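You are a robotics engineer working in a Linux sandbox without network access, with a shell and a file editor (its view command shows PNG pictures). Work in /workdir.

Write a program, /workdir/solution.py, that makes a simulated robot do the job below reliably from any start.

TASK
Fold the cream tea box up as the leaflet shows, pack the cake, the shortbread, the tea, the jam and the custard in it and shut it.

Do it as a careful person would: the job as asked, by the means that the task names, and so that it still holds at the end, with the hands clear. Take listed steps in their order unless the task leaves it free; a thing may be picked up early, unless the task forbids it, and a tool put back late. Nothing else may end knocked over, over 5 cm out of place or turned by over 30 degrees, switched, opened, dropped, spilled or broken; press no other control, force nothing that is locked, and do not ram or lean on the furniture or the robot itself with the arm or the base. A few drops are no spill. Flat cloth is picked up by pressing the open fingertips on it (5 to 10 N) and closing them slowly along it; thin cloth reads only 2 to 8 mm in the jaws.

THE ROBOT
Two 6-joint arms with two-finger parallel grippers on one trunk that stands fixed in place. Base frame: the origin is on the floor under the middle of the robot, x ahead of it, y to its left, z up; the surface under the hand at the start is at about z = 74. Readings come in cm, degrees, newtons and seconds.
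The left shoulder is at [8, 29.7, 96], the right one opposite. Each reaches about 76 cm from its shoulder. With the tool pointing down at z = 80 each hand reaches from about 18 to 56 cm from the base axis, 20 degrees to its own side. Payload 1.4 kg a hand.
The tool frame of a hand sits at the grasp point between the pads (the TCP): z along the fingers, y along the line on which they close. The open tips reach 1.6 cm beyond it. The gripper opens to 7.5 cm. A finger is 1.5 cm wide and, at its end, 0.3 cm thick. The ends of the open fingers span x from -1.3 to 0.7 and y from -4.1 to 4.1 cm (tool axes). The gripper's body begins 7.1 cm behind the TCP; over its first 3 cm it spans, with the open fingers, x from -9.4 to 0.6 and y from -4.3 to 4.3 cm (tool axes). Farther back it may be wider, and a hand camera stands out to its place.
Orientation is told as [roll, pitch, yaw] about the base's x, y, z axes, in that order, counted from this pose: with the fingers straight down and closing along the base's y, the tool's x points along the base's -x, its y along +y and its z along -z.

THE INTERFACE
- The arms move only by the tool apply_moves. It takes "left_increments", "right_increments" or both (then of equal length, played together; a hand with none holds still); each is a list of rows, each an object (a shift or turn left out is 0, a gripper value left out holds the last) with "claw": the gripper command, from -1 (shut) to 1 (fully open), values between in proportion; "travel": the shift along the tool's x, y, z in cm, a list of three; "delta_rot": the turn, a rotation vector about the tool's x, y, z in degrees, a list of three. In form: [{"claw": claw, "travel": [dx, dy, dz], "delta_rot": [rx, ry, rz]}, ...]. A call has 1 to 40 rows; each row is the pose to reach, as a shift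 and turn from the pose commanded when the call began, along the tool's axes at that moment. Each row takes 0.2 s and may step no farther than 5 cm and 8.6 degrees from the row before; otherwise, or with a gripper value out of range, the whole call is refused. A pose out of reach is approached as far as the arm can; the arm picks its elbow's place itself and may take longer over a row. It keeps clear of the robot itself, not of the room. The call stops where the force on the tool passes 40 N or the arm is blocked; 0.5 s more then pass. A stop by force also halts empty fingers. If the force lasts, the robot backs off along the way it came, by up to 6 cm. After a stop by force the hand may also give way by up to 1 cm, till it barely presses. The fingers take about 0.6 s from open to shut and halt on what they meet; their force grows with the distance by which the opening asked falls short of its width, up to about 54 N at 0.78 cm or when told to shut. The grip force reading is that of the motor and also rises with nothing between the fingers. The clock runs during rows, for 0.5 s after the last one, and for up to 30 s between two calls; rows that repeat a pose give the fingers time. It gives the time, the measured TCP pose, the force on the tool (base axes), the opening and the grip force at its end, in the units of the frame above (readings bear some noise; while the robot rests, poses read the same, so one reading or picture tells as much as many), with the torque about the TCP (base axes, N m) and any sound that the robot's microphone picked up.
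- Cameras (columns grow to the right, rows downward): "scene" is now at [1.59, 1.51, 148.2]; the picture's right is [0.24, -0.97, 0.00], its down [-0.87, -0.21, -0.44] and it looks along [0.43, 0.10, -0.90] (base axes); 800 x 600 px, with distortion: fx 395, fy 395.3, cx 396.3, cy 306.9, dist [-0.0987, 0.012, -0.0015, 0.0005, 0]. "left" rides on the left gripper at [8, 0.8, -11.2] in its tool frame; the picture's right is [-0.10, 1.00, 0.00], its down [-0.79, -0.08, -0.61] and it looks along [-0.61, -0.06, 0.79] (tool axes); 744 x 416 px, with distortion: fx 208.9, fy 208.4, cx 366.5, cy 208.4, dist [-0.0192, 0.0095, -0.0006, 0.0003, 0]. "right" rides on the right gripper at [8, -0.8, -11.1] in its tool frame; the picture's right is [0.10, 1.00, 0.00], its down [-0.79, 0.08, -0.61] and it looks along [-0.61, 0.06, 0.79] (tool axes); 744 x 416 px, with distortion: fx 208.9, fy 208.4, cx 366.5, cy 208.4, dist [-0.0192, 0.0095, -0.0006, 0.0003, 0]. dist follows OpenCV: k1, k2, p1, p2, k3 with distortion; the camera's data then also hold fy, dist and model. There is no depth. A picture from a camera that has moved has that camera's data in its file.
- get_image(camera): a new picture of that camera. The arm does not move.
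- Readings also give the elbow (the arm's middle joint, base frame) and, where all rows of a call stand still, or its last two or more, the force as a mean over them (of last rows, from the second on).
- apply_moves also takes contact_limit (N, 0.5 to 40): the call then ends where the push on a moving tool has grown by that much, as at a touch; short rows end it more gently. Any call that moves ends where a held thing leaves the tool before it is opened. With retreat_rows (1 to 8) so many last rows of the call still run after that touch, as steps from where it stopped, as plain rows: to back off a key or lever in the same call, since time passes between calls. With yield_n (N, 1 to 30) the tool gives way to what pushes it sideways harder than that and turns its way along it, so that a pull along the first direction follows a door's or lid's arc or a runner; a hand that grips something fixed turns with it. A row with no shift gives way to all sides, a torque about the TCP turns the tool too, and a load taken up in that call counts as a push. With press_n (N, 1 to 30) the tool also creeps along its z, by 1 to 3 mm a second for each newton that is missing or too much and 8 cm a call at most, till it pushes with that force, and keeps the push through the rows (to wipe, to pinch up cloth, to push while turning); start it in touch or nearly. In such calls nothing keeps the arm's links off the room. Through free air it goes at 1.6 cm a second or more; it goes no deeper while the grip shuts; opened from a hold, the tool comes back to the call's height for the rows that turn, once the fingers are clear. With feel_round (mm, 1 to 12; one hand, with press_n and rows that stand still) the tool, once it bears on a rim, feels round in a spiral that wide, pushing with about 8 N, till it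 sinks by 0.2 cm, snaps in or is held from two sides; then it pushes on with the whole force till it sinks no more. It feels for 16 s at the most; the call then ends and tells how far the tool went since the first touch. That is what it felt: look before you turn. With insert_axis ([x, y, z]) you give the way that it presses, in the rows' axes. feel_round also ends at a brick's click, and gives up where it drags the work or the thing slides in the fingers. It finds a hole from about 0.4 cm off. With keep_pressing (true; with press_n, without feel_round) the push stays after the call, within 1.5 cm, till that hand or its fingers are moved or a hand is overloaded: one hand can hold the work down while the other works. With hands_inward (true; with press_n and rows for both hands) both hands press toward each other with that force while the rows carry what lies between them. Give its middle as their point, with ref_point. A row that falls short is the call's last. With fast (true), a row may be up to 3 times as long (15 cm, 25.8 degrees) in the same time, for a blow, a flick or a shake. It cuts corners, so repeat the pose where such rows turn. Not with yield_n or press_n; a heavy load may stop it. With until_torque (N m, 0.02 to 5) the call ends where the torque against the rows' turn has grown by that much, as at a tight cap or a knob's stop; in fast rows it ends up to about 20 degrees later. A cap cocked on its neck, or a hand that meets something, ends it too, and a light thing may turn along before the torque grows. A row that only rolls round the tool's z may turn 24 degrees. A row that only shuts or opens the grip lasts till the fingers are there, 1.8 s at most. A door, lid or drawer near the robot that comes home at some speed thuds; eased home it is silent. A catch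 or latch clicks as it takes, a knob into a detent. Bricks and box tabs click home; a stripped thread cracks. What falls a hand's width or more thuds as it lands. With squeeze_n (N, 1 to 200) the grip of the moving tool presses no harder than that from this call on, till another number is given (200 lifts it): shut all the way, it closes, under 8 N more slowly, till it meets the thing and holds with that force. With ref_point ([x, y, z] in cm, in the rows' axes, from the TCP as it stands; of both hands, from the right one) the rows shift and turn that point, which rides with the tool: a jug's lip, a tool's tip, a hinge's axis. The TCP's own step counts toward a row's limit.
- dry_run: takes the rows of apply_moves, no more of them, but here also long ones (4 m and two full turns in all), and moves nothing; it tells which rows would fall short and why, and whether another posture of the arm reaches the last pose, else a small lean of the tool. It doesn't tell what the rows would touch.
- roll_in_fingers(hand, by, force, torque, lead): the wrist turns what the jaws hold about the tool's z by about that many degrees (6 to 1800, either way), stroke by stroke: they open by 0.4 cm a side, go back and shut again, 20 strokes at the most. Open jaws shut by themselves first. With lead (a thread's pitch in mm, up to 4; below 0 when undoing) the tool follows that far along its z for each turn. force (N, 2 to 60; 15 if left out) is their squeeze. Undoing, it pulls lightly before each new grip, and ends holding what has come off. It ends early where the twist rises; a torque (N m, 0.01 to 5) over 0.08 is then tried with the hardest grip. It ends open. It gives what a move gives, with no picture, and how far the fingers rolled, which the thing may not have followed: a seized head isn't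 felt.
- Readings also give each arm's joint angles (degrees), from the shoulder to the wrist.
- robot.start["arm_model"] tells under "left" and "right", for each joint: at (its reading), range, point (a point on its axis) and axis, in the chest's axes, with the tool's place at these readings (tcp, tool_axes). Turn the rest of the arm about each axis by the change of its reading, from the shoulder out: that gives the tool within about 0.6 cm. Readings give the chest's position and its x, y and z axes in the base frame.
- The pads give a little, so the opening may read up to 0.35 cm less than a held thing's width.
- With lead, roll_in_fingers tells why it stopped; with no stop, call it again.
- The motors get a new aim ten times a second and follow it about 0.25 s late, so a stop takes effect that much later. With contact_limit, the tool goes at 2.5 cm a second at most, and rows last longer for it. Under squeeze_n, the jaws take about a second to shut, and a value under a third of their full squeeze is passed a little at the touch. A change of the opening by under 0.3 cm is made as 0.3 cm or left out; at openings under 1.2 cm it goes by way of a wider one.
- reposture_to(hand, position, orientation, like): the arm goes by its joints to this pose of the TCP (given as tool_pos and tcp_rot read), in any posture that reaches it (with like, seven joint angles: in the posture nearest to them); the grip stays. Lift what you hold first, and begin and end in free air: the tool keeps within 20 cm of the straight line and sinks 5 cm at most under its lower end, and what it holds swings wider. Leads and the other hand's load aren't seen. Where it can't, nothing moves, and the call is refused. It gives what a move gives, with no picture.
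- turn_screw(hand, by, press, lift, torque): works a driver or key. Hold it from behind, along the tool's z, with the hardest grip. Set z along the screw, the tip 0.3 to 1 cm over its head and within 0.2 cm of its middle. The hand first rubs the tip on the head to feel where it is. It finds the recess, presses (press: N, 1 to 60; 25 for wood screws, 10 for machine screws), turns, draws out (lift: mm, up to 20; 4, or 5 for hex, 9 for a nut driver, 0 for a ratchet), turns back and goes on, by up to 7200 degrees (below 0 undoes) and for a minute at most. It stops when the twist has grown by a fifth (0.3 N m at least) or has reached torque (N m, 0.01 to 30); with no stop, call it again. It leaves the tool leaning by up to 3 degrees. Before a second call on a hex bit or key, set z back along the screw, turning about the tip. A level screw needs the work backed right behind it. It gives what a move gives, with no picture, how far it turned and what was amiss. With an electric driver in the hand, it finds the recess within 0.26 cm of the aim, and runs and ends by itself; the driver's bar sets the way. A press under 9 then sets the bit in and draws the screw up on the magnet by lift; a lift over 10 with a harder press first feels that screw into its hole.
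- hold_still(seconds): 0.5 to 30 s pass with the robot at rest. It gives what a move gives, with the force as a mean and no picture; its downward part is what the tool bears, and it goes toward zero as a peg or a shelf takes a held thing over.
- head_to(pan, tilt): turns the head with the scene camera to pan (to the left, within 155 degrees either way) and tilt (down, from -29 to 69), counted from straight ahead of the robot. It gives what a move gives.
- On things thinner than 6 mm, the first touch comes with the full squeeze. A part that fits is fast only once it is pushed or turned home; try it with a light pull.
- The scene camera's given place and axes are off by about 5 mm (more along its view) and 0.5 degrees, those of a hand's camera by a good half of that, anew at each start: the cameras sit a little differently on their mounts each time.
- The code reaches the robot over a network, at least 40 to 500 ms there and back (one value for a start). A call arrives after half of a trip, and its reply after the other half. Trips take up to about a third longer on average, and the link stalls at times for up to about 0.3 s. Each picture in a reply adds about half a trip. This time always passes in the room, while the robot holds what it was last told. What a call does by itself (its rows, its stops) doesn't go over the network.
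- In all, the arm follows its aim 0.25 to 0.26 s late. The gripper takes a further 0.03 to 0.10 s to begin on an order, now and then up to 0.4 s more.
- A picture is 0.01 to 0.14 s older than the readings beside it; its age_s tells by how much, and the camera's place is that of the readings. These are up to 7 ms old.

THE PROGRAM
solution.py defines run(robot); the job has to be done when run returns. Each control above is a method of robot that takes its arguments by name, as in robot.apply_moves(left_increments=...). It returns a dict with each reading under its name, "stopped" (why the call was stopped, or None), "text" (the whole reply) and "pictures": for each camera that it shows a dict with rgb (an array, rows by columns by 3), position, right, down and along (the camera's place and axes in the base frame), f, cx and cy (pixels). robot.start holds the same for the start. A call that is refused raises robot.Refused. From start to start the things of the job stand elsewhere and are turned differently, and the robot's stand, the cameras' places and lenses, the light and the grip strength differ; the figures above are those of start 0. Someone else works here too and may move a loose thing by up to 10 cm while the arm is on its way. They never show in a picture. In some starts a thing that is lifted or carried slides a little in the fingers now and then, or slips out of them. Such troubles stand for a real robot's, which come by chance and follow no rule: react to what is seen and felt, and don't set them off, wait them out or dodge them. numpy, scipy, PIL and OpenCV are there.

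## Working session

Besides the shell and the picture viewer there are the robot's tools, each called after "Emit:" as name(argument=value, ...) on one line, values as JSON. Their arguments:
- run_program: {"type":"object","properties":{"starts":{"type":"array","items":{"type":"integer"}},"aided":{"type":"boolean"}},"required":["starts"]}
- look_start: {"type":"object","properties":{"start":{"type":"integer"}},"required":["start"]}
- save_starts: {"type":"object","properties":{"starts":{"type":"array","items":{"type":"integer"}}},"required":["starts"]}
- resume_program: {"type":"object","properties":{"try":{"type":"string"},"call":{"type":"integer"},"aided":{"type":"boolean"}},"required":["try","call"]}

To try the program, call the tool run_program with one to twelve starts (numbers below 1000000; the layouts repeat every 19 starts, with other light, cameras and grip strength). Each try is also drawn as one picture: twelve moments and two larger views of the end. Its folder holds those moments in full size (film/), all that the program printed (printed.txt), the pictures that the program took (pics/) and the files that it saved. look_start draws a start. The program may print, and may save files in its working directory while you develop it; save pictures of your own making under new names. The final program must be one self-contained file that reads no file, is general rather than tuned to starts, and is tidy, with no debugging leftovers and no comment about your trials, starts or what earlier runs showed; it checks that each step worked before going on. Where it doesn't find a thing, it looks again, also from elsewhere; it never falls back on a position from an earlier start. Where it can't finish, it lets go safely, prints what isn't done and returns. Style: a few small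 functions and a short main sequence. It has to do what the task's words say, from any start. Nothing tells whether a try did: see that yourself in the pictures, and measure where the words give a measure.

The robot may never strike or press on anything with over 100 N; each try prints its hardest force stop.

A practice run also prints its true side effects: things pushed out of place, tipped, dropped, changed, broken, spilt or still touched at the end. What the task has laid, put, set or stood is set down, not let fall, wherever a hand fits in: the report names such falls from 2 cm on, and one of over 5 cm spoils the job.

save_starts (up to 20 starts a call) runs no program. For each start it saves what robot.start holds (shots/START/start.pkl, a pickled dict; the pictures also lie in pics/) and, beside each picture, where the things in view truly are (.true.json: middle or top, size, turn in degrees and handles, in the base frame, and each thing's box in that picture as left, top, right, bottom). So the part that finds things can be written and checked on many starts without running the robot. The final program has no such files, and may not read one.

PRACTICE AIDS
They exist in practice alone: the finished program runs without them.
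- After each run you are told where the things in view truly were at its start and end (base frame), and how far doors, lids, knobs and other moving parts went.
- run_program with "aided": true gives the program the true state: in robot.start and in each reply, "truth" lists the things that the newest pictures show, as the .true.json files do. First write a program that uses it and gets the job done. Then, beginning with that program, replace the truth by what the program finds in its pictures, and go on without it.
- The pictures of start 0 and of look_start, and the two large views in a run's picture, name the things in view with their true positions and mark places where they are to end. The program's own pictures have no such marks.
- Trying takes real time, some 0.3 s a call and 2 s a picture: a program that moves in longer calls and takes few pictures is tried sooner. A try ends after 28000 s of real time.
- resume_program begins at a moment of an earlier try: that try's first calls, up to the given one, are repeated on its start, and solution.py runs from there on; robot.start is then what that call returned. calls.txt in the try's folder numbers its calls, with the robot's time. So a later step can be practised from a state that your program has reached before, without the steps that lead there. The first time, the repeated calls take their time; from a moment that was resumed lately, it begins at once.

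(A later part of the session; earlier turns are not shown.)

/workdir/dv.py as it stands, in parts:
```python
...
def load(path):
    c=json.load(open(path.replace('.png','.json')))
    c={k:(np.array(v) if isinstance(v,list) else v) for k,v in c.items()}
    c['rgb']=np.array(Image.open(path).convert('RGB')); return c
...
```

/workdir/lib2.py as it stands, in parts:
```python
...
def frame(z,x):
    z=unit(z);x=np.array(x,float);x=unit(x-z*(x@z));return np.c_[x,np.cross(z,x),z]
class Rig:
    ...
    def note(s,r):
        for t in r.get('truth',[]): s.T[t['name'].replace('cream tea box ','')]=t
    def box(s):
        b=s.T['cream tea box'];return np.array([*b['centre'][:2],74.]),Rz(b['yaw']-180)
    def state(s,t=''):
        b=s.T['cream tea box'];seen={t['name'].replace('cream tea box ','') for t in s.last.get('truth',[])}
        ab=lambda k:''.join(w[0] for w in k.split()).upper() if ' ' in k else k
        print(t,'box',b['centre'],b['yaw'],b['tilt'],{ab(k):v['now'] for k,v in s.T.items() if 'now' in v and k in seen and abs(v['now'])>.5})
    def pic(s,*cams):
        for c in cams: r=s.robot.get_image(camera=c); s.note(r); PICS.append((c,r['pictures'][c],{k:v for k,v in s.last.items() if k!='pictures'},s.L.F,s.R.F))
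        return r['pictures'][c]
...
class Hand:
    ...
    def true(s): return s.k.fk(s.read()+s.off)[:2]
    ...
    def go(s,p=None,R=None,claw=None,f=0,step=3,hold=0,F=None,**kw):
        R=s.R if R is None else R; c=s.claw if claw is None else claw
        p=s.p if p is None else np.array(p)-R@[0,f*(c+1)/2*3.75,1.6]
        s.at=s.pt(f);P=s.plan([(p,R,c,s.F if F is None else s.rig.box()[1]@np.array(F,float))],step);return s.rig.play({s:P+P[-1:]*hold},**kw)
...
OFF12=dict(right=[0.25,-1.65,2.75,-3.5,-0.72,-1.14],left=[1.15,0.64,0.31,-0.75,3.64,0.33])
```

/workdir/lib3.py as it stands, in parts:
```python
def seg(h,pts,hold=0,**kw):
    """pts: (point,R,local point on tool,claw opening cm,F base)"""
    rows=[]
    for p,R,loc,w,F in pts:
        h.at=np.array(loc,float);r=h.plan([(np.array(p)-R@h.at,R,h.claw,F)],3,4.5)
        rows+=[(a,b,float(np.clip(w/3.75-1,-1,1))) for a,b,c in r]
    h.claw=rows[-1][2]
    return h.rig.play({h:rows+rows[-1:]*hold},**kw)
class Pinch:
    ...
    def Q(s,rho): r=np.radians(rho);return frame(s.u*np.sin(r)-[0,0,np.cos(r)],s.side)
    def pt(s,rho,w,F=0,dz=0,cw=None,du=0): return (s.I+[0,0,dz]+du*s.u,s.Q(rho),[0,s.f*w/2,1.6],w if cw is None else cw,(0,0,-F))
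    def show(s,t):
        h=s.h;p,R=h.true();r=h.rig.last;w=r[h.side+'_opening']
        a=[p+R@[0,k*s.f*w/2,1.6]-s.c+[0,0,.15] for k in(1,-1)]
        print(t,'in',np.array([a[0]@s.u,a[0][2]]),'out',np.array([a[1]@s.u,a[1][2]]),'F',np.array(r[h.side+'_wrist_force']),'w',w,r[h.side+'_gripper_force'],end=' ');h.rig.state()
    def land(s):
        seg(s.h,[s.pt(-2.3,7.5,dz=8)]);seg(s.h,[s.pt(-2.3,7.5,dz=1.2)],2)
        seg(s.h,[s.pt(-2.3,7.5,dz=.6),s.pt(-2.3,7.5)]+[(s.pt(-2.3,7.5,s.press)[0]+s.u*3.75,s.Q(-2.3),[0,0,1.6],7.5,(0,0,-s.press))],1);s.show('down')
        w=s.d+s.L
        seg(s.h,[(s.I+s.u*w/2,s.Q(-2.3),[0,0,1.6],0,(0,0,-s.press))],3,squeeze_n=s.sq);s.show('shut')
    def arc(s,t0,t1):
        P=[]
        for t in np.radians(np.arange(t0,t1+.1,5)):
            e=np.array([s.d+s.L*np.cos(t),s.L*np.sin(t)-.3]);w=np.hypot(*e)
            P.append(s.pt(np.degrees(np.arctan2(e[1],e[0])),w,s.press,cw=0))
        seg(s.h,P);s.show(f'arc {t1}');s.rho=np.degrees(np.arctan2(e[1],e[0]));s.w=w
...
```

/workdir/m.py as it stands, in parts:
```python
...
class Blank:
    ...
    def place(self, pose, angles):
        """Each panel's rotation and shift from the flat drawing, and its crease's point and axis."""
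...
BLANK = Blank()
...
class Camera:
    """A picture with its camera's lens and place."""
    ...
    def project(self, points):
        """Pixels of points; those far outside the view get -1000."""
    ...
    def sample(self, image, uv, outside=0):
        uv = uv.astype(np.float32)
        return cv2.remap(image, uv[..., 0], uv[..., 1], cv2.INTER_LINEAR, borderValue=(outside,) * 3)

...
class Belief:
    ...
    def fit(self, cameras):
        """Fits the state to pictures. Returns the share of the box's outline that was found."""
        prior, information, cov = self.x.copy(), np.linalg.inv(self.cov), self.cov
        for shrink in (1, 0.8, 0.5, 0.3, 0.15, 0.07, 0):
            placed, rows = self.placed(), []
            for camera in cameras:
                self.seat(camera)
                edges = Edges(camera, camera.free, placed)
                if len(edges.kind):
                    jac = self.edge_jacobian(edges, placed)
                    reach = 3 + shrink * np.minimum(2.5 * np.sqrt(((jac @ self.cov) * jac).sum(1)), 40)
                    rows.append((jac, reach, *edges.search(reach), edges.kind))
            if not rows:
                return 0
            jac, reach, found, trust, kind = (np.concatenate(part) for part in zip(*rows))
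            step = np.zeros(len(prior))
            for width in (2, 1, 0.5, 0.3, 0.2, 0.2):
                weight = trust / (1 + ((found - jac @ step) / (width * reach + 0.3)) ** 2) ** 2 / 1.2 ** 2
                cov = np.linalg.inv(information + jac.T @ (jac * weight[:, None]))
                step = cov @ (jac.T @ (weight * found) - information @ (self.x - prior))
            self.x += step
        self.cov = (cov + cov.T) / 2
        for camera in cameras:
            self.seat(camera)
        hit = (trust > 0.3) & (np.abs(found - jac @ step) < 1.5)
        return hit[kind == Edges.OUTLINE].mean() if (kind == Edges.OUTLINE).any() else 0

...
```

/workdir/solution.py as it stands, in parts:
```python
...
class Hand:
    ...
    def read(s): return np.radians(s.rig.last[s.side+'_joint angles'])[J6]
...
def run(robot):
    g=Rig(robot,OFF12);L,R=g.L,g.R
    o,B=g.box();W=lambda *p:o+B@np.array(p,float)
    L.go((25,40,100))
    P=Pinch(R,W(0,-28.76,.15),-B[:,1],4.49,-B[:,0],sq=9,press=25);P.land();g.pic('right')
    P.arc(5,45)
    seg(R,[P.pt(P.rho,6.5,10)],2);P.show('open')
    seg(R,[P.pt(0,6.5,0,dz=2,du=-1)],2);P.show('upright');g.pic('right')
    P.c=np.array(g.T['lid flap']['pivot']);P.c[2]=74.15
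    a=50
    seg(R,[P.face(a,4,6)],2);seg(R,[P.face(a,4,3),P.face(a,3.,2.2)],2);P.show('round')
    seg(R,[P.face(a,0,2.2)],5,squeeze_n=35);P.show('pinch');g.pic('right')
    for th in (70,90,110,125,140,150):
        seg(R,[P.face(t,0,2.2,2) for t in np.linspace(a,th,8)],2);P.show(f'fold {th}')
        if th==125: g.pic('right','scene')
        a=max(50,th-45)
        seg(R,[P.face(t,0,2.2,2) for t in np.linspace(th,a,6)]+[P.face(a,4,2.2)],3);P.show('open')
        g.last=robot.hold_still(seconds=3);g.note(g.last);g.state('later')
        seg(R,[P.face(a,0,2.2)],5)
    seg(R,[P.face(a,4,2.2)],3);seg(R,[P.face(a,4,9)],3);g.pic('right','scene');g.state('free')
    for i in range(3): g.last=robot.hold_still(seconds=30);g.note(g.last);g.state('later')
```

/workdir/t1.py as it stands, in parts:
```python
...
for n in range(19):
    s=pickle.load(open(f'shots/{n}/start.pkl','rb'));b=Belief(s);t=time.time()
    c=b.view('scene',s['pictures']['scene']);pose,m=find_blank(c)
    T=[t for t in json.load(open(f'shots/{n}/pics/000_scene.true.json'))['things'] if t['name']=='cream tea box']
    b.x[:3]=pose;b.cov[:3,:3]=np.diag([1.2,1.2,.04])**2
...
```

```bash
cd /workdir; cat $(ls -d runs/* | tail -1)/printed.txt
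```

```text
down in [-2.14  0.11] out [ 5.33 -0.17] F [-0.6  0.  20.7] w 7.48 0.0  box [35.7, -11.5, 74.2] -174.0 0 {}
shut in [-1.94  0.11] out [ 4.71 -0.16] F [ 2.7 -3.4 20.1] w 6.66 6.4  box [35.8, -11.7, 74.2] -174.0 0 {}
arc 45 in [-1.4   0.22] out [1.13 1.61] F [ 0.5  3.8 21.3] w 2.89 0.0  box [35.8, -11.9, 74.2] -174.0 0 {}
open in [-1.35  0.32] out [4.16 3.74] F [1.6 2.3 8.6] w 6.49 0.0  box [35.8, -11.9, 74.2] -174.0 0 {}
upright in [-3.04  2.44] out [3.49 2.42] F [-4.   1.7  1.2] w 6.53 0.1  box [35.8, -11.7, 74.2] -174.0 0 {}
   UNREACHABLE right [ 39.21 -45.16  79.97] 0.0005356656747181887 [-33.44  66.19  55.2   88.95  60.85 -45.64]
round in [-0.11  2.79] out [2.28 0.73] F [ 3.2 -4.  -1.9] w 3.16 0.2  box [35.8, -11.7, 74.2] -174.0 0 {}
pinch in [1.15 1.58] out [1.15 1.58] F [ 3.  -2.7 -1.6] w 0.0 0.0  box [35.8, -11.7, 74.2] -174.0 0 {}
fold 70 in [0.67 1.43] out [0.67 1.43] F [ 4.3 -3.  -1.9] w 0.0 0.1  box [35.8, -11.7, 74.2] -174.0 0 {}
open in [-0.02  3.27] out [3.06 0.7 ] F [-3.9  3.9  1.1] w 4.01 0.1  box [35.8, -11.8, 74.2] -174.0 0 {}
later box [35.8, -11.8, 74.2] -174.0 0 {}
fold 90 in [-0.18  1.65] out [-0.18  1.65] F [ 4.5 -2.6 -1. ] w 0.0 32.2  box [35.8, -11.8, 74.2] -174.0 0 {}
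open in [-0.08  3.3 ] out [3.   0.73] F [-4.6  4.1  1.2] w 4.01 0.0  box [35.8, -11.9, 74.2] -174.0 0 {}
later box [35.8, -11.9, 74.2] -174.0 0 {}
fold 110 in [-1.04  1.41] out [-1.04  1.41] F [ 2.3 -0.5 -1.2] w 0.0 32.3  box [35.8, -11.9, 74.2] -174.0 0 {}
open in [-0.8   2.92] out [2.84 1.25] F [-4.6  2.1  0.9] w 4.01 0.1  box [35.8, -11.9, 74.2] -174.0 0 {}
later box [35.8, -11.9, 74.2] -174.0 0 {}
fold 125 in [-1.58  1.39] out [-1.58  1.39] F [ 0.4 -0.1  2. ] w 0.0 32.1  box [35.8, -11.9, 74.2] -174.0 0 {}
open in [-1.5   2.64] out [2.45 1.94] F [-2.3  1.6  1.5] w 4.01 0.0  box [35.8, -11.9, 74.2] -174.0 0 {}
later box [35.8, -11.9, 74.2] -174.0 0 {}
fold 140 in [-1.99  1.04] out [-1.99  1.04] F [-2.2 -2.2  1.7] w 0.0 28.0  box [35.8, -11.9, 74.2] -174.0 0 {}
open in [-2.16  2.09] out [1.84 2.42] F [-2.   0.7  1. ] w 4.01 0.1  box [35.8, -11.9, 74.2] -174.0 0 {}
later box [35.8, -11.9, 74.2] -174.0 0 {}
fold 150 in [-2.18  0.75] out [-2.18  0.75] F [-3.1 -2.6  2.6] w 0.0 11.9  box [35.8, -11.9, 74.2] -174.0 0 {}
open in [-2.51  1.53] out [1.37 2.55] F [ 0.   0.8 -3.1] w 4.01 0.1  box [35.8, -11.9, 74.2] -174.0 0 {}
later box [35.8, -11.9, 74.2] -174.0 0 {}
free box [35.8, -11.9, 74.2] -174.0 0 {}
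later box [35.8, -11.9, 74.2] -174.0 0 {}
later box [35.8, -11.9, 74.2] -174.0 0 {}
later box [35.8, -11.9, 74.2] -174.0 0 {}
```

```bash
cd /workdir; sed -i 's/w,s.press,cw=0)/w,s.press,cw=w-.7-t*.6)/; s/\[0,0,1.6\],0,(0,0,-s.press))\],3/[0,0,1.6],w-.7,(0,0,-s.press))],3/' lib3.py; grep -n "cw=w\|w-.7" lib3.py; sed -i 's/w,s.press,cw=0)/w,s.press,cw=w-.7-t*.6)/; s/\[0,0,1.6\],0,(0,0,-s.press))\],3/[0,0,1.6],w-.7,(0,0,-s.press))],3/; s/sq=9,press=25/sq=14,press=28/' solution.py
python3 - <<'E'
s=open('/workdir/solution.py').read()
s=s.replace("for th in (70,90,110,125,140,150):","for th,wait in ((75,0),(75,30),(95,0),(110,0),(125,0),(140,0),(150,0)):")
s=s.replace("        if th==125:","        if wait: robot.hold_still(seconds=wait)\n        if th==125:")
open('/workdir/solution.py','w').write(s)
E
```

```text
25:        seg(s.h,[(s.I+s.u*w/2,s.Q(-2.3),[0,0,1.6],w-.7,(0,0,-s.press))],3,squeeze_n=s.sq);s.show('shut')
30:            P.append(s.pt(np.degrees(np.arctan2(e[1],e[0])),w,s.press,cw=w-.7-t*.6))
```

Emit:
run_program(starts=[12], aided=true)

```text
start 12: the program ran to its end; ended at 262 s after 52 calls; force stops 0; side effects: none; picture: runs/014_start12/film.png
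truly, at the start (base frame, cm): cream tea box middle [35.7, -11.5, 74.1], turned -174.0 degrees; cake middle [28.0, 19.8, 75.2], turned 87.0 degrees; cream tea box inside top [35.8, -11.6, 74.3], turned -174.0 degrees; shortbread middle [48.1, 17.0, 75.0], turned 75.0 degrees; tea middle [39.1, 18.6, 74.9], turned -14.0 degrees; jam middle [27.2, 11.1, 75.0], turned -2.0 degrees; custard middle [57.2, 1.7, 75.2], turned -178.0 degrees; cream tea box right lid wing middle [26.8, -34.0, 74.1], turned to 0.0 degrees (shut 90.0, open 0.0); cream tea box inner wall middle [34.0, 5.2, 74.1], turned to -0.0 degrees (shut 90.0, open 0.0); cream tea box lid flap middle [38.9, -42.3, 74.1], turned to 0.0 degrees (shut 90.0, open 0.0); cream tea box lid middle [37.9, -32.5, 74.1], turned to 0.0 degrees (shut 90.0, open 0.0); cream tea box wall top middle [34.3, 2.3, 74.1], turned to -0.0 degrees (shut 90.0, open 0.0); cream tea box front wall middle [34.6, -0.7, 74.1], turned to -0.0 degrees (shut 90.0, open 0.0); cream tea box right back ear middle [24.6, -23.4, 74.1], turned to 0.0 degrees (shut 90.0, open 0.0); cream tea box left front ear middle [46.9, 0.5, 74.1], turned to -0.0 degrees (shut 90.0, open 0.0); cream tea box back wall middle [36.9, -22.2, 74.1], turned to -0.0 degrees (shut 90.0, open 0.0)
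truly, at the end (base frame, cm): cream tea box middle [33.3, -3.5, 74.2], turned -172.0 degrees; cake middle [28.0, 21.7, 75.2], turned 73.0 degrees; cream tea box inside top [33.3, -3.7, 74.3], turned -172.0 degrees; shortbread middle [48.1, 17.0, 75.0], turned 75.0 degrees; tea middle [39.0, 19.2, 74.9], turned -10.0 degrees; jam middle [25.2, 16.9, 75.0], turned -3.0 degrees; custard middle [57.2, 1.7, 75.2], turned -178.0 degrees; cream tea box lid flap middle [37.4, -34.0, 75.0], turned to 23.9 degrees (shut 90.0, open 0.0); cream tea box lid middle [36.1, -24.4, 74.2], turned to -0.1 degrees (shut 90.0, open 0.0); cream tea box left lid wing middle [47.3, -23.3, 74.2], turned to 0.1 degrees (shut 90.0, open 0.0); cream tea box right lid wing middle [25.0, -26.3, 74.2], turned to 0.1 degrees (shut 90.0, open 0.0); cream tea box back wall middle [34.7, -14.2, 74.2], turned to 0.0 degrees (shut 90.0, open 0.0); cream tea box left back ear middle [46.9, -12.5, 74.2], turned to 0.1 degrees (shut 90.0, open 0.0); cream tea box right back ear middle [22.5, -15.8, 74.2], turned to 0.0 degrees (shut 90.0, open 0.0); leaflet middle [69.0, -25.7, 87.3], turned -96.0 degrees; cream tea box left side middle [45.5, -1.8, 74.2], turned to 0.0 degrees (shut 90.0, open 0.0)
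truly, parts that move: cream tea box right lid wing turns from 90 (shut) to 0 (open) degrees: 0 at the start, 0 to 0.1 on the way, 0.1 at the end; cream tea box inner wall turns from 90 (shut) to 0 (open) degrees: -0 at the start, -0 to -0 on the way, -0 at the end; cream tea box lid flap turns from 90 (shut) to 0 (open) degrees: 0 at the start, 0 to 67.2 on the way, 23.9 at the end; cream tea box lid turns from 90 (shut) to 0 (open) degrees: 0 at the start, -0.1 to 0 on the way, -0.1 at the end; cream tea box wall top turns from 90 (shut) to 0 (open) degrees: -0 at the start, -0 to -0 on the way, -0 at the end; cream tea box front wall turns from 90 (shut) to 0 (open) degrees: -0 at the start, -0 to -0 on the way, -0 at the end; cream tea box right back ear turns from 90 (shut) to 0 (open) degrees: 0 at the start, 0 to 0 on the way, 0 at the end; cream tea box left front ear turns from 90 (shut) to 0 (open) degrees: -0 at the start, -0 to -0 on the way, -0 at the end
 3.7 -4.4 -2. ] w 2.96 0.0  box [35.7, -10.8, 74.2] -174.0 0 {'LF': 18.0}
pinch in [0.3  2.92] out [0.47 2.76] F [-1.4  0.4  1.6] w 0.24 34.7  box [35.8, -9.8, 74.2] -175.0 0 {'LF': 44.4}
fold 75 in [-0.89  3.39] out [-0.66  3.31] F [ 1.7 -2.3  6.2] w 0.24 35.0  box [36.0, -9.7, 74.2] -175.0 0 {'LF': 67.2}
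open in [-0.12  3.03] out [2.98 0.42] F [-4.7  4.2  1.2] w 4.05 0.1  box [35.9, -9.9, 74.2] -175.0 0 {'LF': 32.9}
later box [35.9, -9.9, 74.2] -175.0 0 {'LF': 32.9}
fold 75 in [-0.86  3.53] out [-0.63  3.45] F [ 3.4 -3.5  7.5] w 0.24 37.2  box [35.7, -9.5, 74.2] -175.0 0 {'LF': 64.8}
open in [-0.12  3.15] out [2.98 0.54] F [-3.2  3.7  1. ] w 4.05 0.1  box [35.7, -9.5, 74.2] -175.0 0 {'LF': 34.8}
later box [35.7, -9.5, 74.2] -175.0 0 {'LF': 34.8}
   !! ['stopped in row 17 (right hand): the held thing left the tool; the commanded pose is now the measured one']
fold 95 in [-0.4   1.65] out [-0.4   1.65] F [ 0.7 -0.7  0.6] w 0.0 43.5  box [34.5, -7.0, 74.2] -174.0 0 {'LF': 26.6}
open in [-0.69  3.07] out [2.25 0.38] F [-4.6  4.6  2.2] w 3.98 0.2  box [34.5, -7.0, 74.2] -174.0 0 {'LF': 26.6}
later box [34.5, -7.0, 74.2] -174.0 0 {'LF': 26.6}
fold 110 in [-1.26  1.16] out [-1.26  1.16] F [ 1.8 -0.4  0.2] w 0.0 29.7  box [34.3, -5.9, 74.2] -174.0 0 {'LF': 26.6}
open in [-0.96  2.53] out [2.64 0.76] F [-4.3  3.5  1.3] w 4.01 0.0  box [34.3, -5.9, 74.2] -174.0 0 {'LF': 26.6}
later box [34.3, -5.9, 74.2] -174.0 0 {'LF': 26.6}
fold 125 in [-1.62  1.12] out [-1.62  1.12] F [-0.2 -1.   1.9] w 0.0 12.8  box [34.1, -5.1, 74.2] -173.0 0 {'LF': 23.6}
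open in [-1.81  2.19] out [2.12 1.37] F [-4.5  2.6  1.9] w 4.01 0.1  box [34.1, -5.1, 74.2] -173.0 0 {'LF': 26.6}
later box [34.1, -5.1, 74.2] -173.0 0 {'LF': 26.6}
fold 140 in [-1.91  0.98] out [-1.91  0.98] F [-2.1 -2.2  2.5] w 0.0 27.9  box [33.8, -4.3, 74.2] -172.0 0 {'LF': 16.1}
open in [-2.5   1.64] out [1.5  1.86] F [-5.5  1.7  0.9] w 4.01 0.0  box [33.7, -4.3, 74.2] -173.0 0 {'LF': 26.5}
later box [33.7, -4.3, 74.2] -173.0 0 {'LF': 26.5}
fold 150 in [-2.01  0.81] out [-2.01  0.81] F [-3.1 -3.2  3. ] w 0.0 32.5  box [33.5, -3.4, 74.2] -172.0 0 {'LF': 11.5}
open in [-2.8   0.98] out [1.11 1.89] F [-0.6  0.  -3.3] w 4.01 0.1  box [33.3, -3.5, 74.2] -172.0 0 {'LF': 23.9}
later box [33.3, -3.5, 74.2] -172.0 0 {'LF': 23.9}
free box [33.3, -3.5, 74.2] -172.0 0 {'LF': 23.9}
later box [33.3, -3.5, 74.2] -172.0 0 {'LF': 23.9}
later box [33.3, -3.5, 74.2] -172.0 0 {'LF': 23.9}
later box [33.3, -3.5, 74.2] -172.0 0 {'LF': 23.9}
```

```bash
cd /workdir; cat $(ls -d runs/* | tail -1)/printed.txt
```

```text
down in [-2.18  0.12] out [ 5.29 -0.16] F [-1.2  0.4 24.5] w 7.48 0.0  box [35.7, -11.5, 74.2] -174.0 0 {}
shut in [-1.86  0.1 ] out [ 4.52 -0.16] F [ 2.1 -1.8 22. ] w 6.39 6.7  box [35.8, -11.8, 74.2] -174.0 0 {}
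arc 45 in [-0.8   0.15] out [3.35 2.81] F [ 0.9  0.3 24.5] w 4.93 5.4  box [35.8, -11.9, 74.2] -174.0 0 {'LF': 42.8}
open in [-0.7   0.32] out [4.72 3.88] F [ 0.4 -0.2  7.7] w 6.49 0.0  box [35.8, -11.9, 74.2] -174.0 0 {'LF': 18.0}
upright in [-3.    2.48] out [3.53 2.46] F [-3.9  2.4  1.4] w 6.53 0.2  box [35.7, -11.4, 74.2] -174.0 0 {'LF': 18.0}
   UNREACHABLE right [ 39.21 -44.96  79.97] 0.0004788442970493634 [-33.24  65.83  55.9   88.5   60.75 -45.43]
round in [0.13 2.68] out [2.38 0.77] F [ 3.7 -4.4 -2. ] w 2.96 0.0  box [35.7, -10.8, 74.2] -174.0 0 {'LF': 18.0}
pinch in [0.3  2.92] out [0.47 2.76] F [-1.4  0.4  1.6] w 0.24 34.7  box [35.8, -9.8, 74.2] -175.0 0 {'LF': 44.4}
fold 75 in [-0.89  3.39] out [-0.66  3.31] F [ 1.7 -2.3  6.2] w 0.24 35.0  box [36.0, -9.7, 74.2] -175.0 0 {'LF': 67.2}
open in [-0.12  3.03] out [2.98 0.42] F [-4.7  4.2  1.2] w 4.05 0.1  box [35.9, -9.9, 74.2] -175.0 0 {'LF': 32.9}
later box [35.9, -9.9, 74.2] -175.0 0 {'LF': 32.9}
fold 75 in [-0.86  3.53] out [-0.63  3.45] F [ 3.4 -3.5  7.5] w 0.24 37.2  box [35.7, -9.5, 74.2] -175.0 0 {'LF': 64.8}
open in [-0.12  3.15] out [2.98 0.54] F [-3.2  3.7  1. ] w 4.05 0.1  box [35.7, -9.5, 74.2] -175.0 0 {'LF': 34.8}
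later box [35.7, -9.5, 74.2] -175.0 0 {'LF': 34.8}
   !! ['stopped in row 17 (right hand): the held thing left the tool; the commanded pose is now the measured one']
fold 95 in [-0.4   1.65] out [-0.4   1.65] F [ 0.7 -0.7  0.6] w 0.0 43.5  box [34.5, -7.0, 74.2] -174.0 0 {'LF': 26.6}
open in [-0.69  3.07] out [2.25 0.38] F [-4.6  4.6  2.2] w 3.98 0.2  box [34.5, -7.0, 74.2] -174.0 0 {'LF': 26.6}
later box [34.5, -7.0, 74.2] -174.0 0 {'LF': 26.6}
fold 110 in [-1.26  1.16] out [-1.26  1.16] F [ 1.8 -0.4  0.2] w 0.0 29.7  box [34.3, -5.9, 74.2] -174.0 0 {'LF': 26.6}
open in [-0.96  2.53] out [2.64 0.76] F [-4.3  3.5  1.3] w 4.01 0.0  box [34.3, -5.9, 74.2] -174.0 0 {'LF': 26.6}
later box [34.3, -5.9, 74.2] -174.0 0 {'LF': 26.6}
fold 125 in [-1.62  1.12] out [-1.62  1.12] F [-0.2 -1.   1.9] w 0.0 12.8  box [34.1, -5.1, 74.2] -173.0 0 {'LF': 23.6}
open in [-1.81  2.19] out [2.12 1.37] F [-4.5  2.6  1.9] w 4.01 0.1  box [34.1, -5.1, 74.2] -173.0 0 {'LF': 26.6}
later box [34.1, -5.1, 74.2] -173.0 0 {'LF': 26.6}
fold 140 in [-1.91  0.98] out [-1.91  0.98] F [-2.1 -2.2  2.5] w 0.0 27.9  box [33.8, -4.3, 74.2] -172.0 0 {'LF': 16.1}
open in [-2.5   1.64] out [1.5  1.86] F [-5.5  1.7  0.9] w 4.01 0.0  box [33.7, -4.3, 74.2] -173.0 0 {'LF': 26.5}
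later box [33.7, -4.3, 74.2] -173.0 0 {'LF': 26.5}
fold 150 in [-2.01  0.81] out [-2.01  0.81] F [-3.1 -3.2  3. ] w 0.0 32.5  box [33.5, -3.4, 74.2] -172.0 0 {'LF': 11.5}
open in [-2.8   0.98] out [1.11 1.89] F [-0.6  0.  -3.3] w 4.01 0.1  box [33.3, -3.5, 74.2] -172.0 0 {'LF': 23.9}
later box [33.3, -3.5, 74.2] -172.0 0 {'LF': 23.9}
free box [33.3, -3.5, 74.2] -172.0 0 {'LF': 23.9}
later box [33.3, -3.5, 74.2] -172.0 0 {'LF': 23.9}
later box [33.3, -3.5, 74.2] -172.0 0 {'LF': 23.9}
later box [33.3, -3.5, 74.2] -172.0 0 {'LF': 23.9}
```

```bash
cd /workdir; cat >> lib3.py <<'E'
    def tip(s,u,z,rho=0,F=(0,0)):
        return (s.c+s.u*u+[0,0,z-.15],s.Q(rho),[0,-s.f*3.75,1.6],7.5,s.u*F[0]+[0,0,F[1]])
E
cat kin.py lib2.py lib3.py > solution.py; cat >> solution.py <<'E'
def run(robot):
    g=Rig(robot,OFF12);L,R=g.L,g.R
    o,B=g.box();W=lambda *p:o+B@np.array(p,float)
    D=frame([0.2,-.3,-1],[-.6,.8,0])
    L.go(W(0,3,12),D,-1);L.go(W(0,3,1),hold=1);L.go(W(0,3,0),F=(0,0,-18),step=.7,hold=1);L.show()
    P=Pinch(R,W(0,-28.76,.15),-B[:,1],4.49,-B[:,0],sq=14,press=26);P.land();g.pic('right')
    P.arc(5,45)
    seg(R,[P.pt(P.rho,7.5,0,dz=.5)],2);P.show('open')
    seg(R,[P.tip(5.5,.8)],1);P.show('upright')
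    pts=[P.tip(4.5*np.cos(t)-.3,max(.8,4.5*np.sin(t)-.8),0,(-4,0)) for t in np.radians(np.arange(15,61,5))]
    seg(R,pts);P.show('60')
    last=60
    for th,wait in ((90,0),(120,0),(140,0),(160,0),(175,0),(175,20)):
        r=3.6
        seg(R,[P.tip(r*np.cos(t)+.2*np.sin(t),r*np.sin(t)+.15-.2*np.cos(t),0,(-4*np.sin(t),4*np.cos(t))) for t in np.radians(np.arange(last,th+1,10))]);P.show(f'fold {th}')
        if wait: robot.hold_still(seconds=wait)
        if th==160: g.pic('right','scene')
        seg(R,[P.tip(r*np.cos(t)+.2,r*np.sin(t)) for t in np.radians(np.arange(th,59,-15))]+[P.tip(4,2.5)]);P.show('back')
        last=60
    seg(R,[P.tip(4,8)]);g.pic('right','scene');g.state('free')
    g.last=robot.hold_still(seconds=10);g.note(g.last);g.state('later')
E
```

```text
(no output)
```

Emit:
run_program(starts=[12], aided=true)

```text
start 12: the program ran to its end; ended at 98 s after 31 calls; force stops 0; side effects: teabox is still touched; picture: runs/015_start12/film.png
truly, at the start (base frame, cm): cream tea box middle [35.7, -11.5, 74.1], turned -174.0 degrees; cake middle [28.0, 19.8, 75.2], turned 87.0 degrees; cream tea box inside top [35.8, -11.6, 74.3], turned -174.0 degrees; shortbread middle [48.1, 17.0, 75.0], turned 75.0 degrees; tea middle [39.1, 18.6, 74.9], turned -14.0 degrees; jam middle [27.2, 11.1, 75.0], turned -2.0 degrees; custard middle [57.2, 1.7, 75.2], turned -178.0 degrees; cream tea box right lid wing middle [26.8, -34.0, 74.1], turned to 0.0 degrees (shut 90.0, open 0.0); cream tea box inner wall middle [34.0, 5.2, 74.1], turned to -0.0 degrees (shut 90.0, open 0.0); cream tea box lid flap middle [38.9, -42.3, 74.1], turned to 0.0 degrees (shut 90.0, open 0.0); cream tea box lid middle [37.9, -32.5, 74.1], turned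 to 0.0 degrees (shut 90.0, open 0.0); cream tea box wall top middle [34.3, 2.3, 74.1], turned to -0.0 degrees (shut 90.0, open 0.0); cream tea box front wall middle [34.6, -0.7, 74.1], turned to -0.0 degrees (shut 90.0, open 0.0); cream tea box right back ear middle [24.6, -23.4, 74.1], turned to 0.0 degrees (shut 90.0, open 0.0); cream tea box left front ear middle [46.9, 0.5, 74.1], turned to -0.0 degrees (shut 90.0, open 0.0); cream tea box back wall middle [36.9, -22.2, 74.1], turned to -0.0 degrees (shut 90.0, open 0.0)
truly, at the end (base frame, cm): cream tea box middle [35.8, -11.5, 74.1], turned -174.0 degrees; cake middle [28.0, 19.8, 75.2], turned 87.0 degrees; cream tea box inside top [35.8, -11.7, 74.3], turned -174.0 degrees; shortbread middle [48.1, 17.0, 75.0], turned 75.0 degrees; tea middle [39.1, 18.6, 74.9], turned -14.0 degrees; jam middle [27.2, 11.1, 75.0], turned -2.0 degrees; custard middle [57.2, 1.7, 75.2], turned -178.0 degrees; cream tea box front wall middle [34.7, -0.7, 74.1], turned to 0.0 degrees (shut 90.0, open 0.0); cream tea box wall top middle [34.4, 2.2, 74.1], turned to -0.0 degrees (shut 90.0, open 0.0); cream tea box lid flap middle [39.0, -42.3, 74.2], turned to 0.0 degrees (shut 90.0, open 0.0); cream tea box right side middle [23.5, -12.8, 74.1], turned to 0.0 degrees (shut 90.0, open 0.0); cream tea box inner wall middle [34.1, 5.2, 74.1], turned to -0.0 degrees (shut 90.0, open 0.0); cream tea box lid middle [37.9, -32.5, 74.1], turned to -0.0 degrees (shut 90.0, open 0.0); cream tea box right front ear middle [22.4, -2.1, 74.2], turned to 0.0 degrees (shut 90.0, open 0.0); cream tea box left side middle [48.0, -10.2, 74.1], turned to 0.0 degrees (shut 90.0, open 0.0); cream tea box left front ear middle [46.9, 0.4, 74.2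], turned to 0.0 degrees (shut 90.0, open 0.0)
truly, parts that move: cream tea box right lid wing turns from 90 (shut) to 0 (open) degrees: 0 at the start, 0 to 0 on the way, 0 at the end; cream tea box inner wall turns from 90 (shut) to 0 (open) degrees: -0 at the start, -0 to -0 on the way, -0 at the end; cream tea box lid flap turns from 90 (shut) to 0 (open) degrees: 0 at the start, 0 to 0.5 on the way, 0 at the end; cream tea box lid turns from 90 (shut) to 0 (open) degrees: 0 at the start, 0 to 0 on the way, -0 at the end; cream tea box wall top turns from 90 (shut) to 0 (open) degrees: -0 at the start, -0 to -0 on the way, -0 at the end; cream tea box front wall turns from 90 (shut) to 0 (open) degrees: -0 at the start, -0 to -0 on the way, 0 at the end; cream tea box right back ear turns from 90 (shut) to 0 (open) degrees: 0 at the start, 0 to 0 on the way, 0 at the end; cream tea box left front ear turns from 90 (shut) to 0 (open) degrees: -0 at the start, -0 to -0 on the way, 0 at the end
 l aim [0. 3. 0.] tip [-0.77  3.61 -0.27] F [-0.98  1.21 23.5 ] op 0.0  box [35.7, -11.5, 74.1] -174.0 0 {}
down in [-2.21  0.11] out [ 5.26 -0.17] F [ 0.9  0.3 21.5] w 7.48 0.0  box [35.7, -11.5, 74.1] -174.0 0 {}
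shut in [-2.11  0.13] out [ 4.58 -0.14] F [ 1.1 -1.7 19.8] w 6.7 8.6  box [35.7, -11.5, 74.1] -174.0 0 {}
arc 45 in [-1.7   0.17] out [2.42 2.55] F [ 0.9  2.8 24.7] w 4.76 0.1  box [35.7, -11.5, 74.1] -174.0 0 {}
open in [-1.68  0.84] out [4.78 4.56] F [ 1.   1.  -2.6] w 7.45 0.1  box [35.8, -11.5, 74.1] -174.0 0 {}
upright in [-1.89  0.87] out [5.56 0.88] F [-4.3  1.9  1.7] w 7.45 0.1  box [35.8, -11.5, 74.1] -174.0 0 {}
60 in [-7.02  2.79] out [0.42 2.41] F [ 4.7 -2.1 -2.2] w 7.45 0.1  box [35.8, -11.5, 74.1] -174.0 0 {}
fold 90 in [-8.94  3.5 ] out [-1.5   3.11] F [ 4.5 -1.4 -1.4] w 7.45 0.0  box [35.8, -11.5, 74.1] -174.0 0 {}
back in [-3.75  2.55] out [3.7  2.39] F [-4.6  1.   0. ] w 7.45 0.1  box [35.8, -11.5, 74.1] -174.0 0 {}
fold 120 in [-10.46   2.79] out [-3.02  2.45] F [ 3.6 -0.2 -0.8] w 7.45 0.0  box [35.8, -11.5, 74.1] -174.0 0 {}
back in [-3.73  2.53] out [3.72 2.37] F [-4.2  1.2  0.6] w 7.45 0.0  box [35.8, -11.5, 74.1] -174.0 0 {}
fold 140 in [-11.16   2.29] out [-3.72  1.97] F [-0.2  0.2  2.2] w 7.45 0.1  box [35.8, -11.5, 74.1] -174.0 0 {}
back in [-3.84  2.6 ] out [3.61 2.45] F [-5.2  1.9  1.4] w 7.45 0.0  box [35.8, -11.5, 74.1] -174.0 0 {}
fold 160 in [-11.6    1.15] out [-4.16  0.85] F [ 0.2 -0.7  1.9] w 7.45 0.0  box [35.8, -11.5, 74.1] -174.0 0 {}
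back in [-3.88  2.54] out [3.57 2.41] F [-5.2  1.3  1.1] w 7.45 0.0  box [35.8, -11.5, 74.1] -174.0 0 {}
fold 175 in [-11.76   0.54] out [-4.32  0.24] F [-0.6 -1.6  2. ] w 7.45 0.3  box [35.8, -11.5, 74.1] -174.0 0 {}
back in [-3.69  2.46] out [3.75 2.3 ] F [-5.4 -0.3  0.6] w 7.45 0.1  box [35.8, -11.5, 74.1] -174.0 0 {}
fold 175 in [-11.78   0.51] out [-4.33  0.22] F [-0.1 -0.1  1.9] w 7.45 0.3  box [35.8, -11.5, 74.1] -174.0 0 {}
back in [-3.73  2.6 ] out [3.72 2.44] F [-5.2  0.2  1.4] w 7.45 0.1  box [35.8, -11.5, 74.1] -174.0 0 {}
free box [35.8, -11.5, 74.1] -174.0 0 {}
later box [35.8, -11.5, 74.1] -174.0 0 {}
```

```bash
cd /workdir; cat $(ls -d runs/* | tail -1)/printed.txt
```

```text
 l aim [0. 3. 0.] tip [-0.77  3.61 -0.27] F [-0.98  1.21 23.5 ] op 0.0  box [35.7, -11.5, 74.1] -174.0 0 {}
down in [-2.21  0.11] out [ 5.26 -0.17] F [ 0.9  0.3 21.5] w 7.48 0.0  box [35.7, -11.5, 74.1] -174.0 0 {}
shut in [-2.11  0.13] out [ 4.58 -0.14] F [ 1.1 -1.7 19.8] w 6.7 8.6  box [35.7, -11.5, 74.1] -174.0 0 {}
arc 45 in [-1.7   0.17] out [2.42 2.55] F [ 0.9  2.8 24.7] w 4.76 0.1  box [35.7, -11.5, 74.1] -174.0 0 {}
open in [-1.68  0.84] out [4.78 4.56] F [ 1.   1.  -2.6] w 7.45 0.1  box [35.8, -11.5, 74.1] -174.0 0 {}
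upright in [-1.89  0.87] out [5.56 0.88] F [-4.3  1.9  1.7] w 7.45 0.1  box [35.8, -11.5, 74.1] -174.0 0 {}
60 in [-7.02  2.79] out [0.42 2.41] F [ 4.7 -2.1 -2.2] w 7.45 0.1  box [35.8, -11.5, 74.1] -174.0 0 {}
fold 90 in [-8.94  3.5 ] out [-1.5   3.11] F [ 4.5 -1.4 -1.4] w 7.45 0.0  box [35.8, -11.5, 74.1] -174.0 0 {}
back in [-3.75  2.55] out [3.7  2.39] F [-4.6  1.   0. ] w 7.45 0.1  box [35.8, -11.5, 74.1] -174.0 0 {}
fold 120 in [-10.46   2.79] out [-3.02  2.45] F [ 3.6 -0.2 -0.8] w 7.45 0.0  box [35.8, -11.5, 74.1] -174.0 0 {}
back in [-3.73  2.53] out [3.72 2.37] F [-4.2  1.2  0.6] w 7.45 0.0  box [35.8, -11.5, 74.1] -174.0 0 {}
fold 140 in [-11.16   2.29] out [-3.72  1.97] F [-0.2  0.2  2.2] w 7.45 0.1  box [35.8, -11.5, 74.1] -174.0 0 {}
back in [-3.84  2.6 ] out [3.61 2.45] F [-5.2  1.9  1.4] w 7.45 0.0  box [35.8, -11.5, 74.1] -174.0 0 {}
fold 160 in [-11.6    1.15] out [-4.16  0.85] F [ 0.2 -0.7  1.9] w 7.45 0.0  box [35.8, -11.5, 74.1] -174.0 0 {}
back in [-3.88  2.54] out [3.57 2.41] F [-5.2  1.3  1.1] w 7.45 0.0  box [35.8, -11.5, 74.1] -174.0 0 {}
fold 175 in [-11.76   0.54] out [-4.32  0.24] F [-0.6 -1.6  2. ] w 7.45 0.3  box [35.8, -11.5, 74.1] -174.0 0 {}
back in [-3.69  2.46] out [3.75 2.3 ] F [-5.4 -0.3  0.6] w 7.45 0.1  box [35.8, -11.5, 74.1] -174.0 0 {}
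fold 175 in [-11.78   0.51] out [-4.33  0.22] F [-0.1 -0.1  1.9] w 7.45 0.3  box [35.8, -11.5, 74.1] -174.0 0 {}
back in [-3.73  2.6 ] out [3.72 2.44] F [-5.2  0.2  1.4] w 7.45 0.1  box [35.8, -11.5, 74.1] -174.0 0 {}
free box [35.8, -11.5, 74.1] -174.0 0 {}
later box [35.8, -11.5, 74.1] -174.0 0 {}
```

```bash
cd /workdir; python3 - <<'E'
for fn in ('lib3.py','solution.py'):
    s=open(fn).read()
    s=s.replace("s.pt(-2.3,7.5,s.press)[0]+s.u*3.75,s.Q(-2.3),[0,0,1.6]","s.pt(-2.3,7.5,s.press)[0]+s.u*2.75,s.Q(-2.3),[0,s.f,1.6]")
    s=s.replace("(s.I+s.u*w/2,s.Q(-2.3),[0,0,1.6],w-.7,(0,0,-s.press))],3","(s.I+s.u*(w/2-1.3),s.Q(-2.3),[0,s.f,1.6],w-.6,(0,0,-s.press))],2")
    s=s.replace("cw=w-.7-t*.6","cw=w-.7-t*1.0").replace("sq=14,press=26","sq=35,press=24")
    open(fn,'w').write(s)
E
```

```text
(no output)
```

Emit:
run_program(starts=[12], aided=true)

```text
start 12: the program ran to its end; ended at 96 s after 31 calls; force stops 0; side effects: teabox is still touched; picture: runs/016_start12/film.png
truly, at the start (base frame, cm): cream tea box middle [35.7, -11.5, 74.1], turned -174.0 degrees; cake middle [28.0, 19.8, 75.2], turned 87.0 degrees; cream tea box inside top [35.8, -11.6, 74.3], turned -174.0 degrees; shortbread middle [48.1, 17.0, 75.0], turned 75.0 degrees; tea middle [39.1, 18.6, 74.9], turned -14.0 degrees; jam middle [27.2, 11.1, 75.0], turned -2.0 degrees; custard middle [57.2, 1.7, 75.2], turned -178.0 degrees; cream tea box right lid wing middle [26.8, -34.0, 74.1], turned to 0.0 degrees (shut 90.0, open 0.0); cream tea box inner wall middle [34.0, 5.2, 74.1], turned to -0.0 degrees (shut 90.0, open 0.0); cream tea box lid flap middle [38.9, -42.3, 74.1], turned to 0.0 degrees (shut 90.0, open 0.0); cream tea box lid middle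 [37.9, -32.5, 74.1], turned to 0.0 degrees (shut 90.0, open 0.0); cream tea box wall top middle [34.3, 2.3, 74.1], turned to -0.0 degrees (shut 90.0, open 0.0); cream tea box front wall middle [34.6, -0.7, 74.1], turned to -0.0 degrees (shut 90.0, open 0.0); cream tea box right back ear middle [24.6, -23.4, 74.1], turned to 0.0 degrees (shut 90.0, open 0.0); cream tea box left front ear middle [46.9, 0.5, 74.1], turned to -0.0 degrees (shut 90.0, open 0.0); cream tea box back wall middle [36.9, -22.2, 74.1], turned to -0.0 degrees (shut 90.0, open 0.0)
truly, at the end (base frame, cm): cream tea box middle [35.8, -11.5, 74.1], turned -174.0 degrees; cake middle [28.0, 19.8, 75.2], turned 87.0 degrees; cream tea box inside top [35.8, -11.7, 74.3], turned -174.0 degrees; shortbread middle [48.1, 17.0, 75.0], turned 75.0 degrees; tea middle [39.1, 18.6, 74.9], turned -14.0 degrees; jam middle [27.2, 11.1, 75.0], turned -2.0 degrees; custard middle [57.2, 1.7, 75.2], turned -178.0 degrees; cream tea box front wall middle [34.7, -0.7, 74.2], turned to 0.0 degrees (shut 90.0, open 0.0); cream tea box lid flap middle [38.7, -39.6, 76.3], turned to 103.7 degrees (shut 90.0, open 0.0); cream tea box wall top middle [34.4, 2.2, 74.2], turned to -0.0 degrees (shut 90.0, open 0.0); cream tea box right side middle [23.5, -12.8, 74.2], turned to 0.0 degrees (shut 90.0, open 0.0); cream tea box inner wall middle [34.1, 5.1, 74.2], turned to -0.0 degrees (shut 90.0, open 0.0); cream tea box lid middle [38.0, -32.5, 74.1], turned to -0.0 degrees (shut 90.0, open 0.0); cream tea box right front ear middle [22.4, -2.1, 74.2], turned to 0.0 degrees (shut 90.0, open 0.0); cream tea box left side middle [48.0, -10.2, 74.2], turned to 0.0 degrees (shut 90.0, open 0.0); cream tea box left front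 ear middle [46.9, 0.4, 74.2], turned to 0.0 degrees (shut 90.0, open 0.0)
truly, parts that move: cream tea box right lid wing turns from 90 (shut) to 0 (open) degrees: 0 at the start, 0 to 0.1 on the way, 0.1 at the end; cream tea box inner wall turns from 90 (shut) to 0 (open) degrees: -0 at the start, -0 to -0 on the way, -0 at the end; cream tea box lid flap turns from 90 (shut) to 0 (open) degrees: 0 at the start, 0 to 172 on the way, 103.7 at the end; cream tea box lid turns from 90 (shut) to 0 (open) degrees: 0 at the start, 0 to 4 on the way, -0 at the end; cream tea box wall top turns from 90 (shut) to 0 (open) degrees: -0 at the start, -0 to -0 on the way, -0 at the end; cream tea box front wall turns from 90 (shut) to 0 (open) degrees: -0 at the start, -0 to -0 on the way, 0 at the end; cream tea box right back ear turns from 90 (shut) to 0 (open) degrees: 0 at the start, 0 to 0 on the way, 0 at the end; cream tea box left front ear turns from 90 (shut) to 0 (open) degrees: -0 at the start, -0 to -0 on the way, 0 at the end
 l aim [0. 3. 0.] tip [-0.8   3.65 -0.28] F [-0.96  1.41 23.8 ] op 0.0  box [35.7, -11.5, 74.1] -174.0 0 {}
down in [-2.21  0.1 ] out [ 5.27 -0.16] F [-0.9  0.9 20.7] w 7.48 0.0  box [35.7, -11.5, 74.1] -174.0 0 {}
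shut in [-1.97  0.13] out [ 3.95 -0.12] F [ 3.5 -3.1 19.7] w 5.92 2.0  box [35.8, -11.5, 74.1] -174.0 0 {}
arc 45 in [-0.8   0.19] out [3.11 2.54] F [ 0.9 -0.5 20.5] w 4.56 4.4  box [35.8, -11.5, 74.1] -174.0 0 {'LF': 37.0}
open in [-1.52  0.79] out [4.94 4.5 ] F [ 0.1  0.5 -1.9] w 7.45 0.0  box [35.8, -11.5, 74.1] -174.0 0 {'LF': 12.9}
upright in [-1.9   0.91] out [5.55 0.93] F [-4.3  1.8  1.7] w 7.45 0.1  box [35.8, -11.5, 74.1] -174.0 0 {'LF': 12.9}
60 in [-4.48  2.73] out [3.03 3.  ] F [ 4.3 -8.3 -1.4] w 7.51 2.8  box [35.8, -11.5, 74.1] -174.0 0 {'LF': 29.9, 'lid': 4.0}
fold 90 in [-6.25  3.44] out [1.22 3.83] F [ 4.8 -5.6 -0.3] w 7.48 2.1  box [35.8, -11.5, 74.1] -174.0 0 {'LF': 65.8, 'lid': 1.0}
back in [-3.42  2.52] out [4.03 2.55] F [-3.8  1.6  1.9] w 7.45 0.2  box [35.8, -11.5, 74.1] -174.0 0 {'LF': 34.0}
fold 120 in [-8.53  4.04] out [-1.05  4.34] F [ 3.1 -2.2  6.8] w 7.48 1.4  box [35.8, -11.5, 74.1] -174.0 0 {'LF': 96.7}
back in [-3.39  2.57] out [4.06 2.58] F [-3.7  1.1  0.6] w 7.45 0.0  box [35.8, -11.5, 74.1] -174.0 0 {'LF': 46.5}
fold 140 in [-10.08   2.63] out [-2.6   2.63] F [-0.3 -1.7  5.1] w 7.48 0.7  box [35.8, -11.5, 74.1] -174.0 0 {'LF': 130.4}
back in [-3.48  2.51] out [3.97 2.52] F [-4.7  1.8  1.4] w 7.45 0.0  box [35.8, -11.5, 74.1] -174.0 0 {'LF': 68.1}
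fold 160 in [-10.72   1.47] out [-3.24  1.45] F [ 0.1 -2.   4.6] w 7.48 0.5  box [35.8, -11.5, 74.1] -174.0 0 {'LF': 154.5}
back in [-3.52  2.55] out [3.93 2.52] F [-5.2  1.1  1.1] w 7.45 0.0  box [35.8, -11.5, 74.1] -174.0 0 {'LF': 83.4}
fold 175 in [-11.1    0.84] out [-3.65  0.74] F [-0.2 -1.6  4.1] w 7.45 0.6  box [35.8, -11.5, 74.1] -174.0 0 {'LF': 169.9}
back in [-3.46  2.5 ] out [3.98 2.46] F [-5.1  1.6  1.7] w 7.45 0.1  box [35.8, -11.5, 74.1] -174.0 0 {'LF': 92.3}
fold 175 in [-11.24   0.71] out [-3.79  0.63] F [-0.8 -1.4  5.8] w 7.45 0.3  box [35.8, -11.5, 74.1] -174.0 0 {'LF': 171.6}
back in [-3.46  2.56] out [3.99 2.53] F [-5.4  0.3  1.3] w 7.45 0.1  box [35.8, -11.5, 74.1] -174.0 0 {'LF': 103.7}
free box [35.8, -11.5, 74.1] -174.0 0 {'LF': 103.7}
later box [35.8, -11.5, 74.1] -174.0 0 {'LF': 103.7}
```

```bash
cd /workdir; cat > t2.py <<'E'
from m import *
tiles=[]
for n in range(19):
    s=pickle.load(open(f'shots/{n}/start.pkl','rb'));c=Camera(s['pictures']['scene'])
    x,y=np.mgrid[95:0:-.4,70:-75:-.4]
    im=c.sample(c.rgb,c.project(np.stack([x,y,np.full(x.shape,74.)],-1))).copy()
    P=lambda x,y:(int((70-y)/.4),int((95-x)/.4))
    for xx in (20,40,60): cv2.line(im,P(xx,70),P(xx,-75),(0,255,255),1)
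    for yy in (-30,0,30): cv2.line(im,P(0,yy),P(95,yy),(0,255,255),1)
    T=json.load(open(f'shots/{n}/pics/000_scene.true.json'))['things']
    b=[t for t in T if t['name']=='cream tea box'][0]
    rots,sh=BLANK.place([*b['centre'][:2],np.radians(b['yaw']-180)],np.zeros(14))[:2]
    for k,(nm,v) in enumerate(BLANK.PANELS.items()):
        o=np.c_[np.array(v[3]),np.zeros(len(v[3]))]@rots[k].T+sh[k]
        cv2.polylines(im,[np.int32([P(*q[:2]) for q in o])],True,(255,0,0),1)
    for t in T:
        if t['name'] in('cake','shortbread','tea','jam','custard'): cv2.circle(im,P(*t['centre'][:2]),7,(0,255,0),1)
    cv2.putText(im,str(n),(5,20),0,.7,(255,255,0),2);tiles.append(im)
tiles.append(tiles[0]*0)
Image.fromarray(np.vstack([np.hstack(tiles[i:i+4]) for i in range(0,20,4)])).save('v/a.png')
E
python3 t2.py
```

```text
(no output)
```

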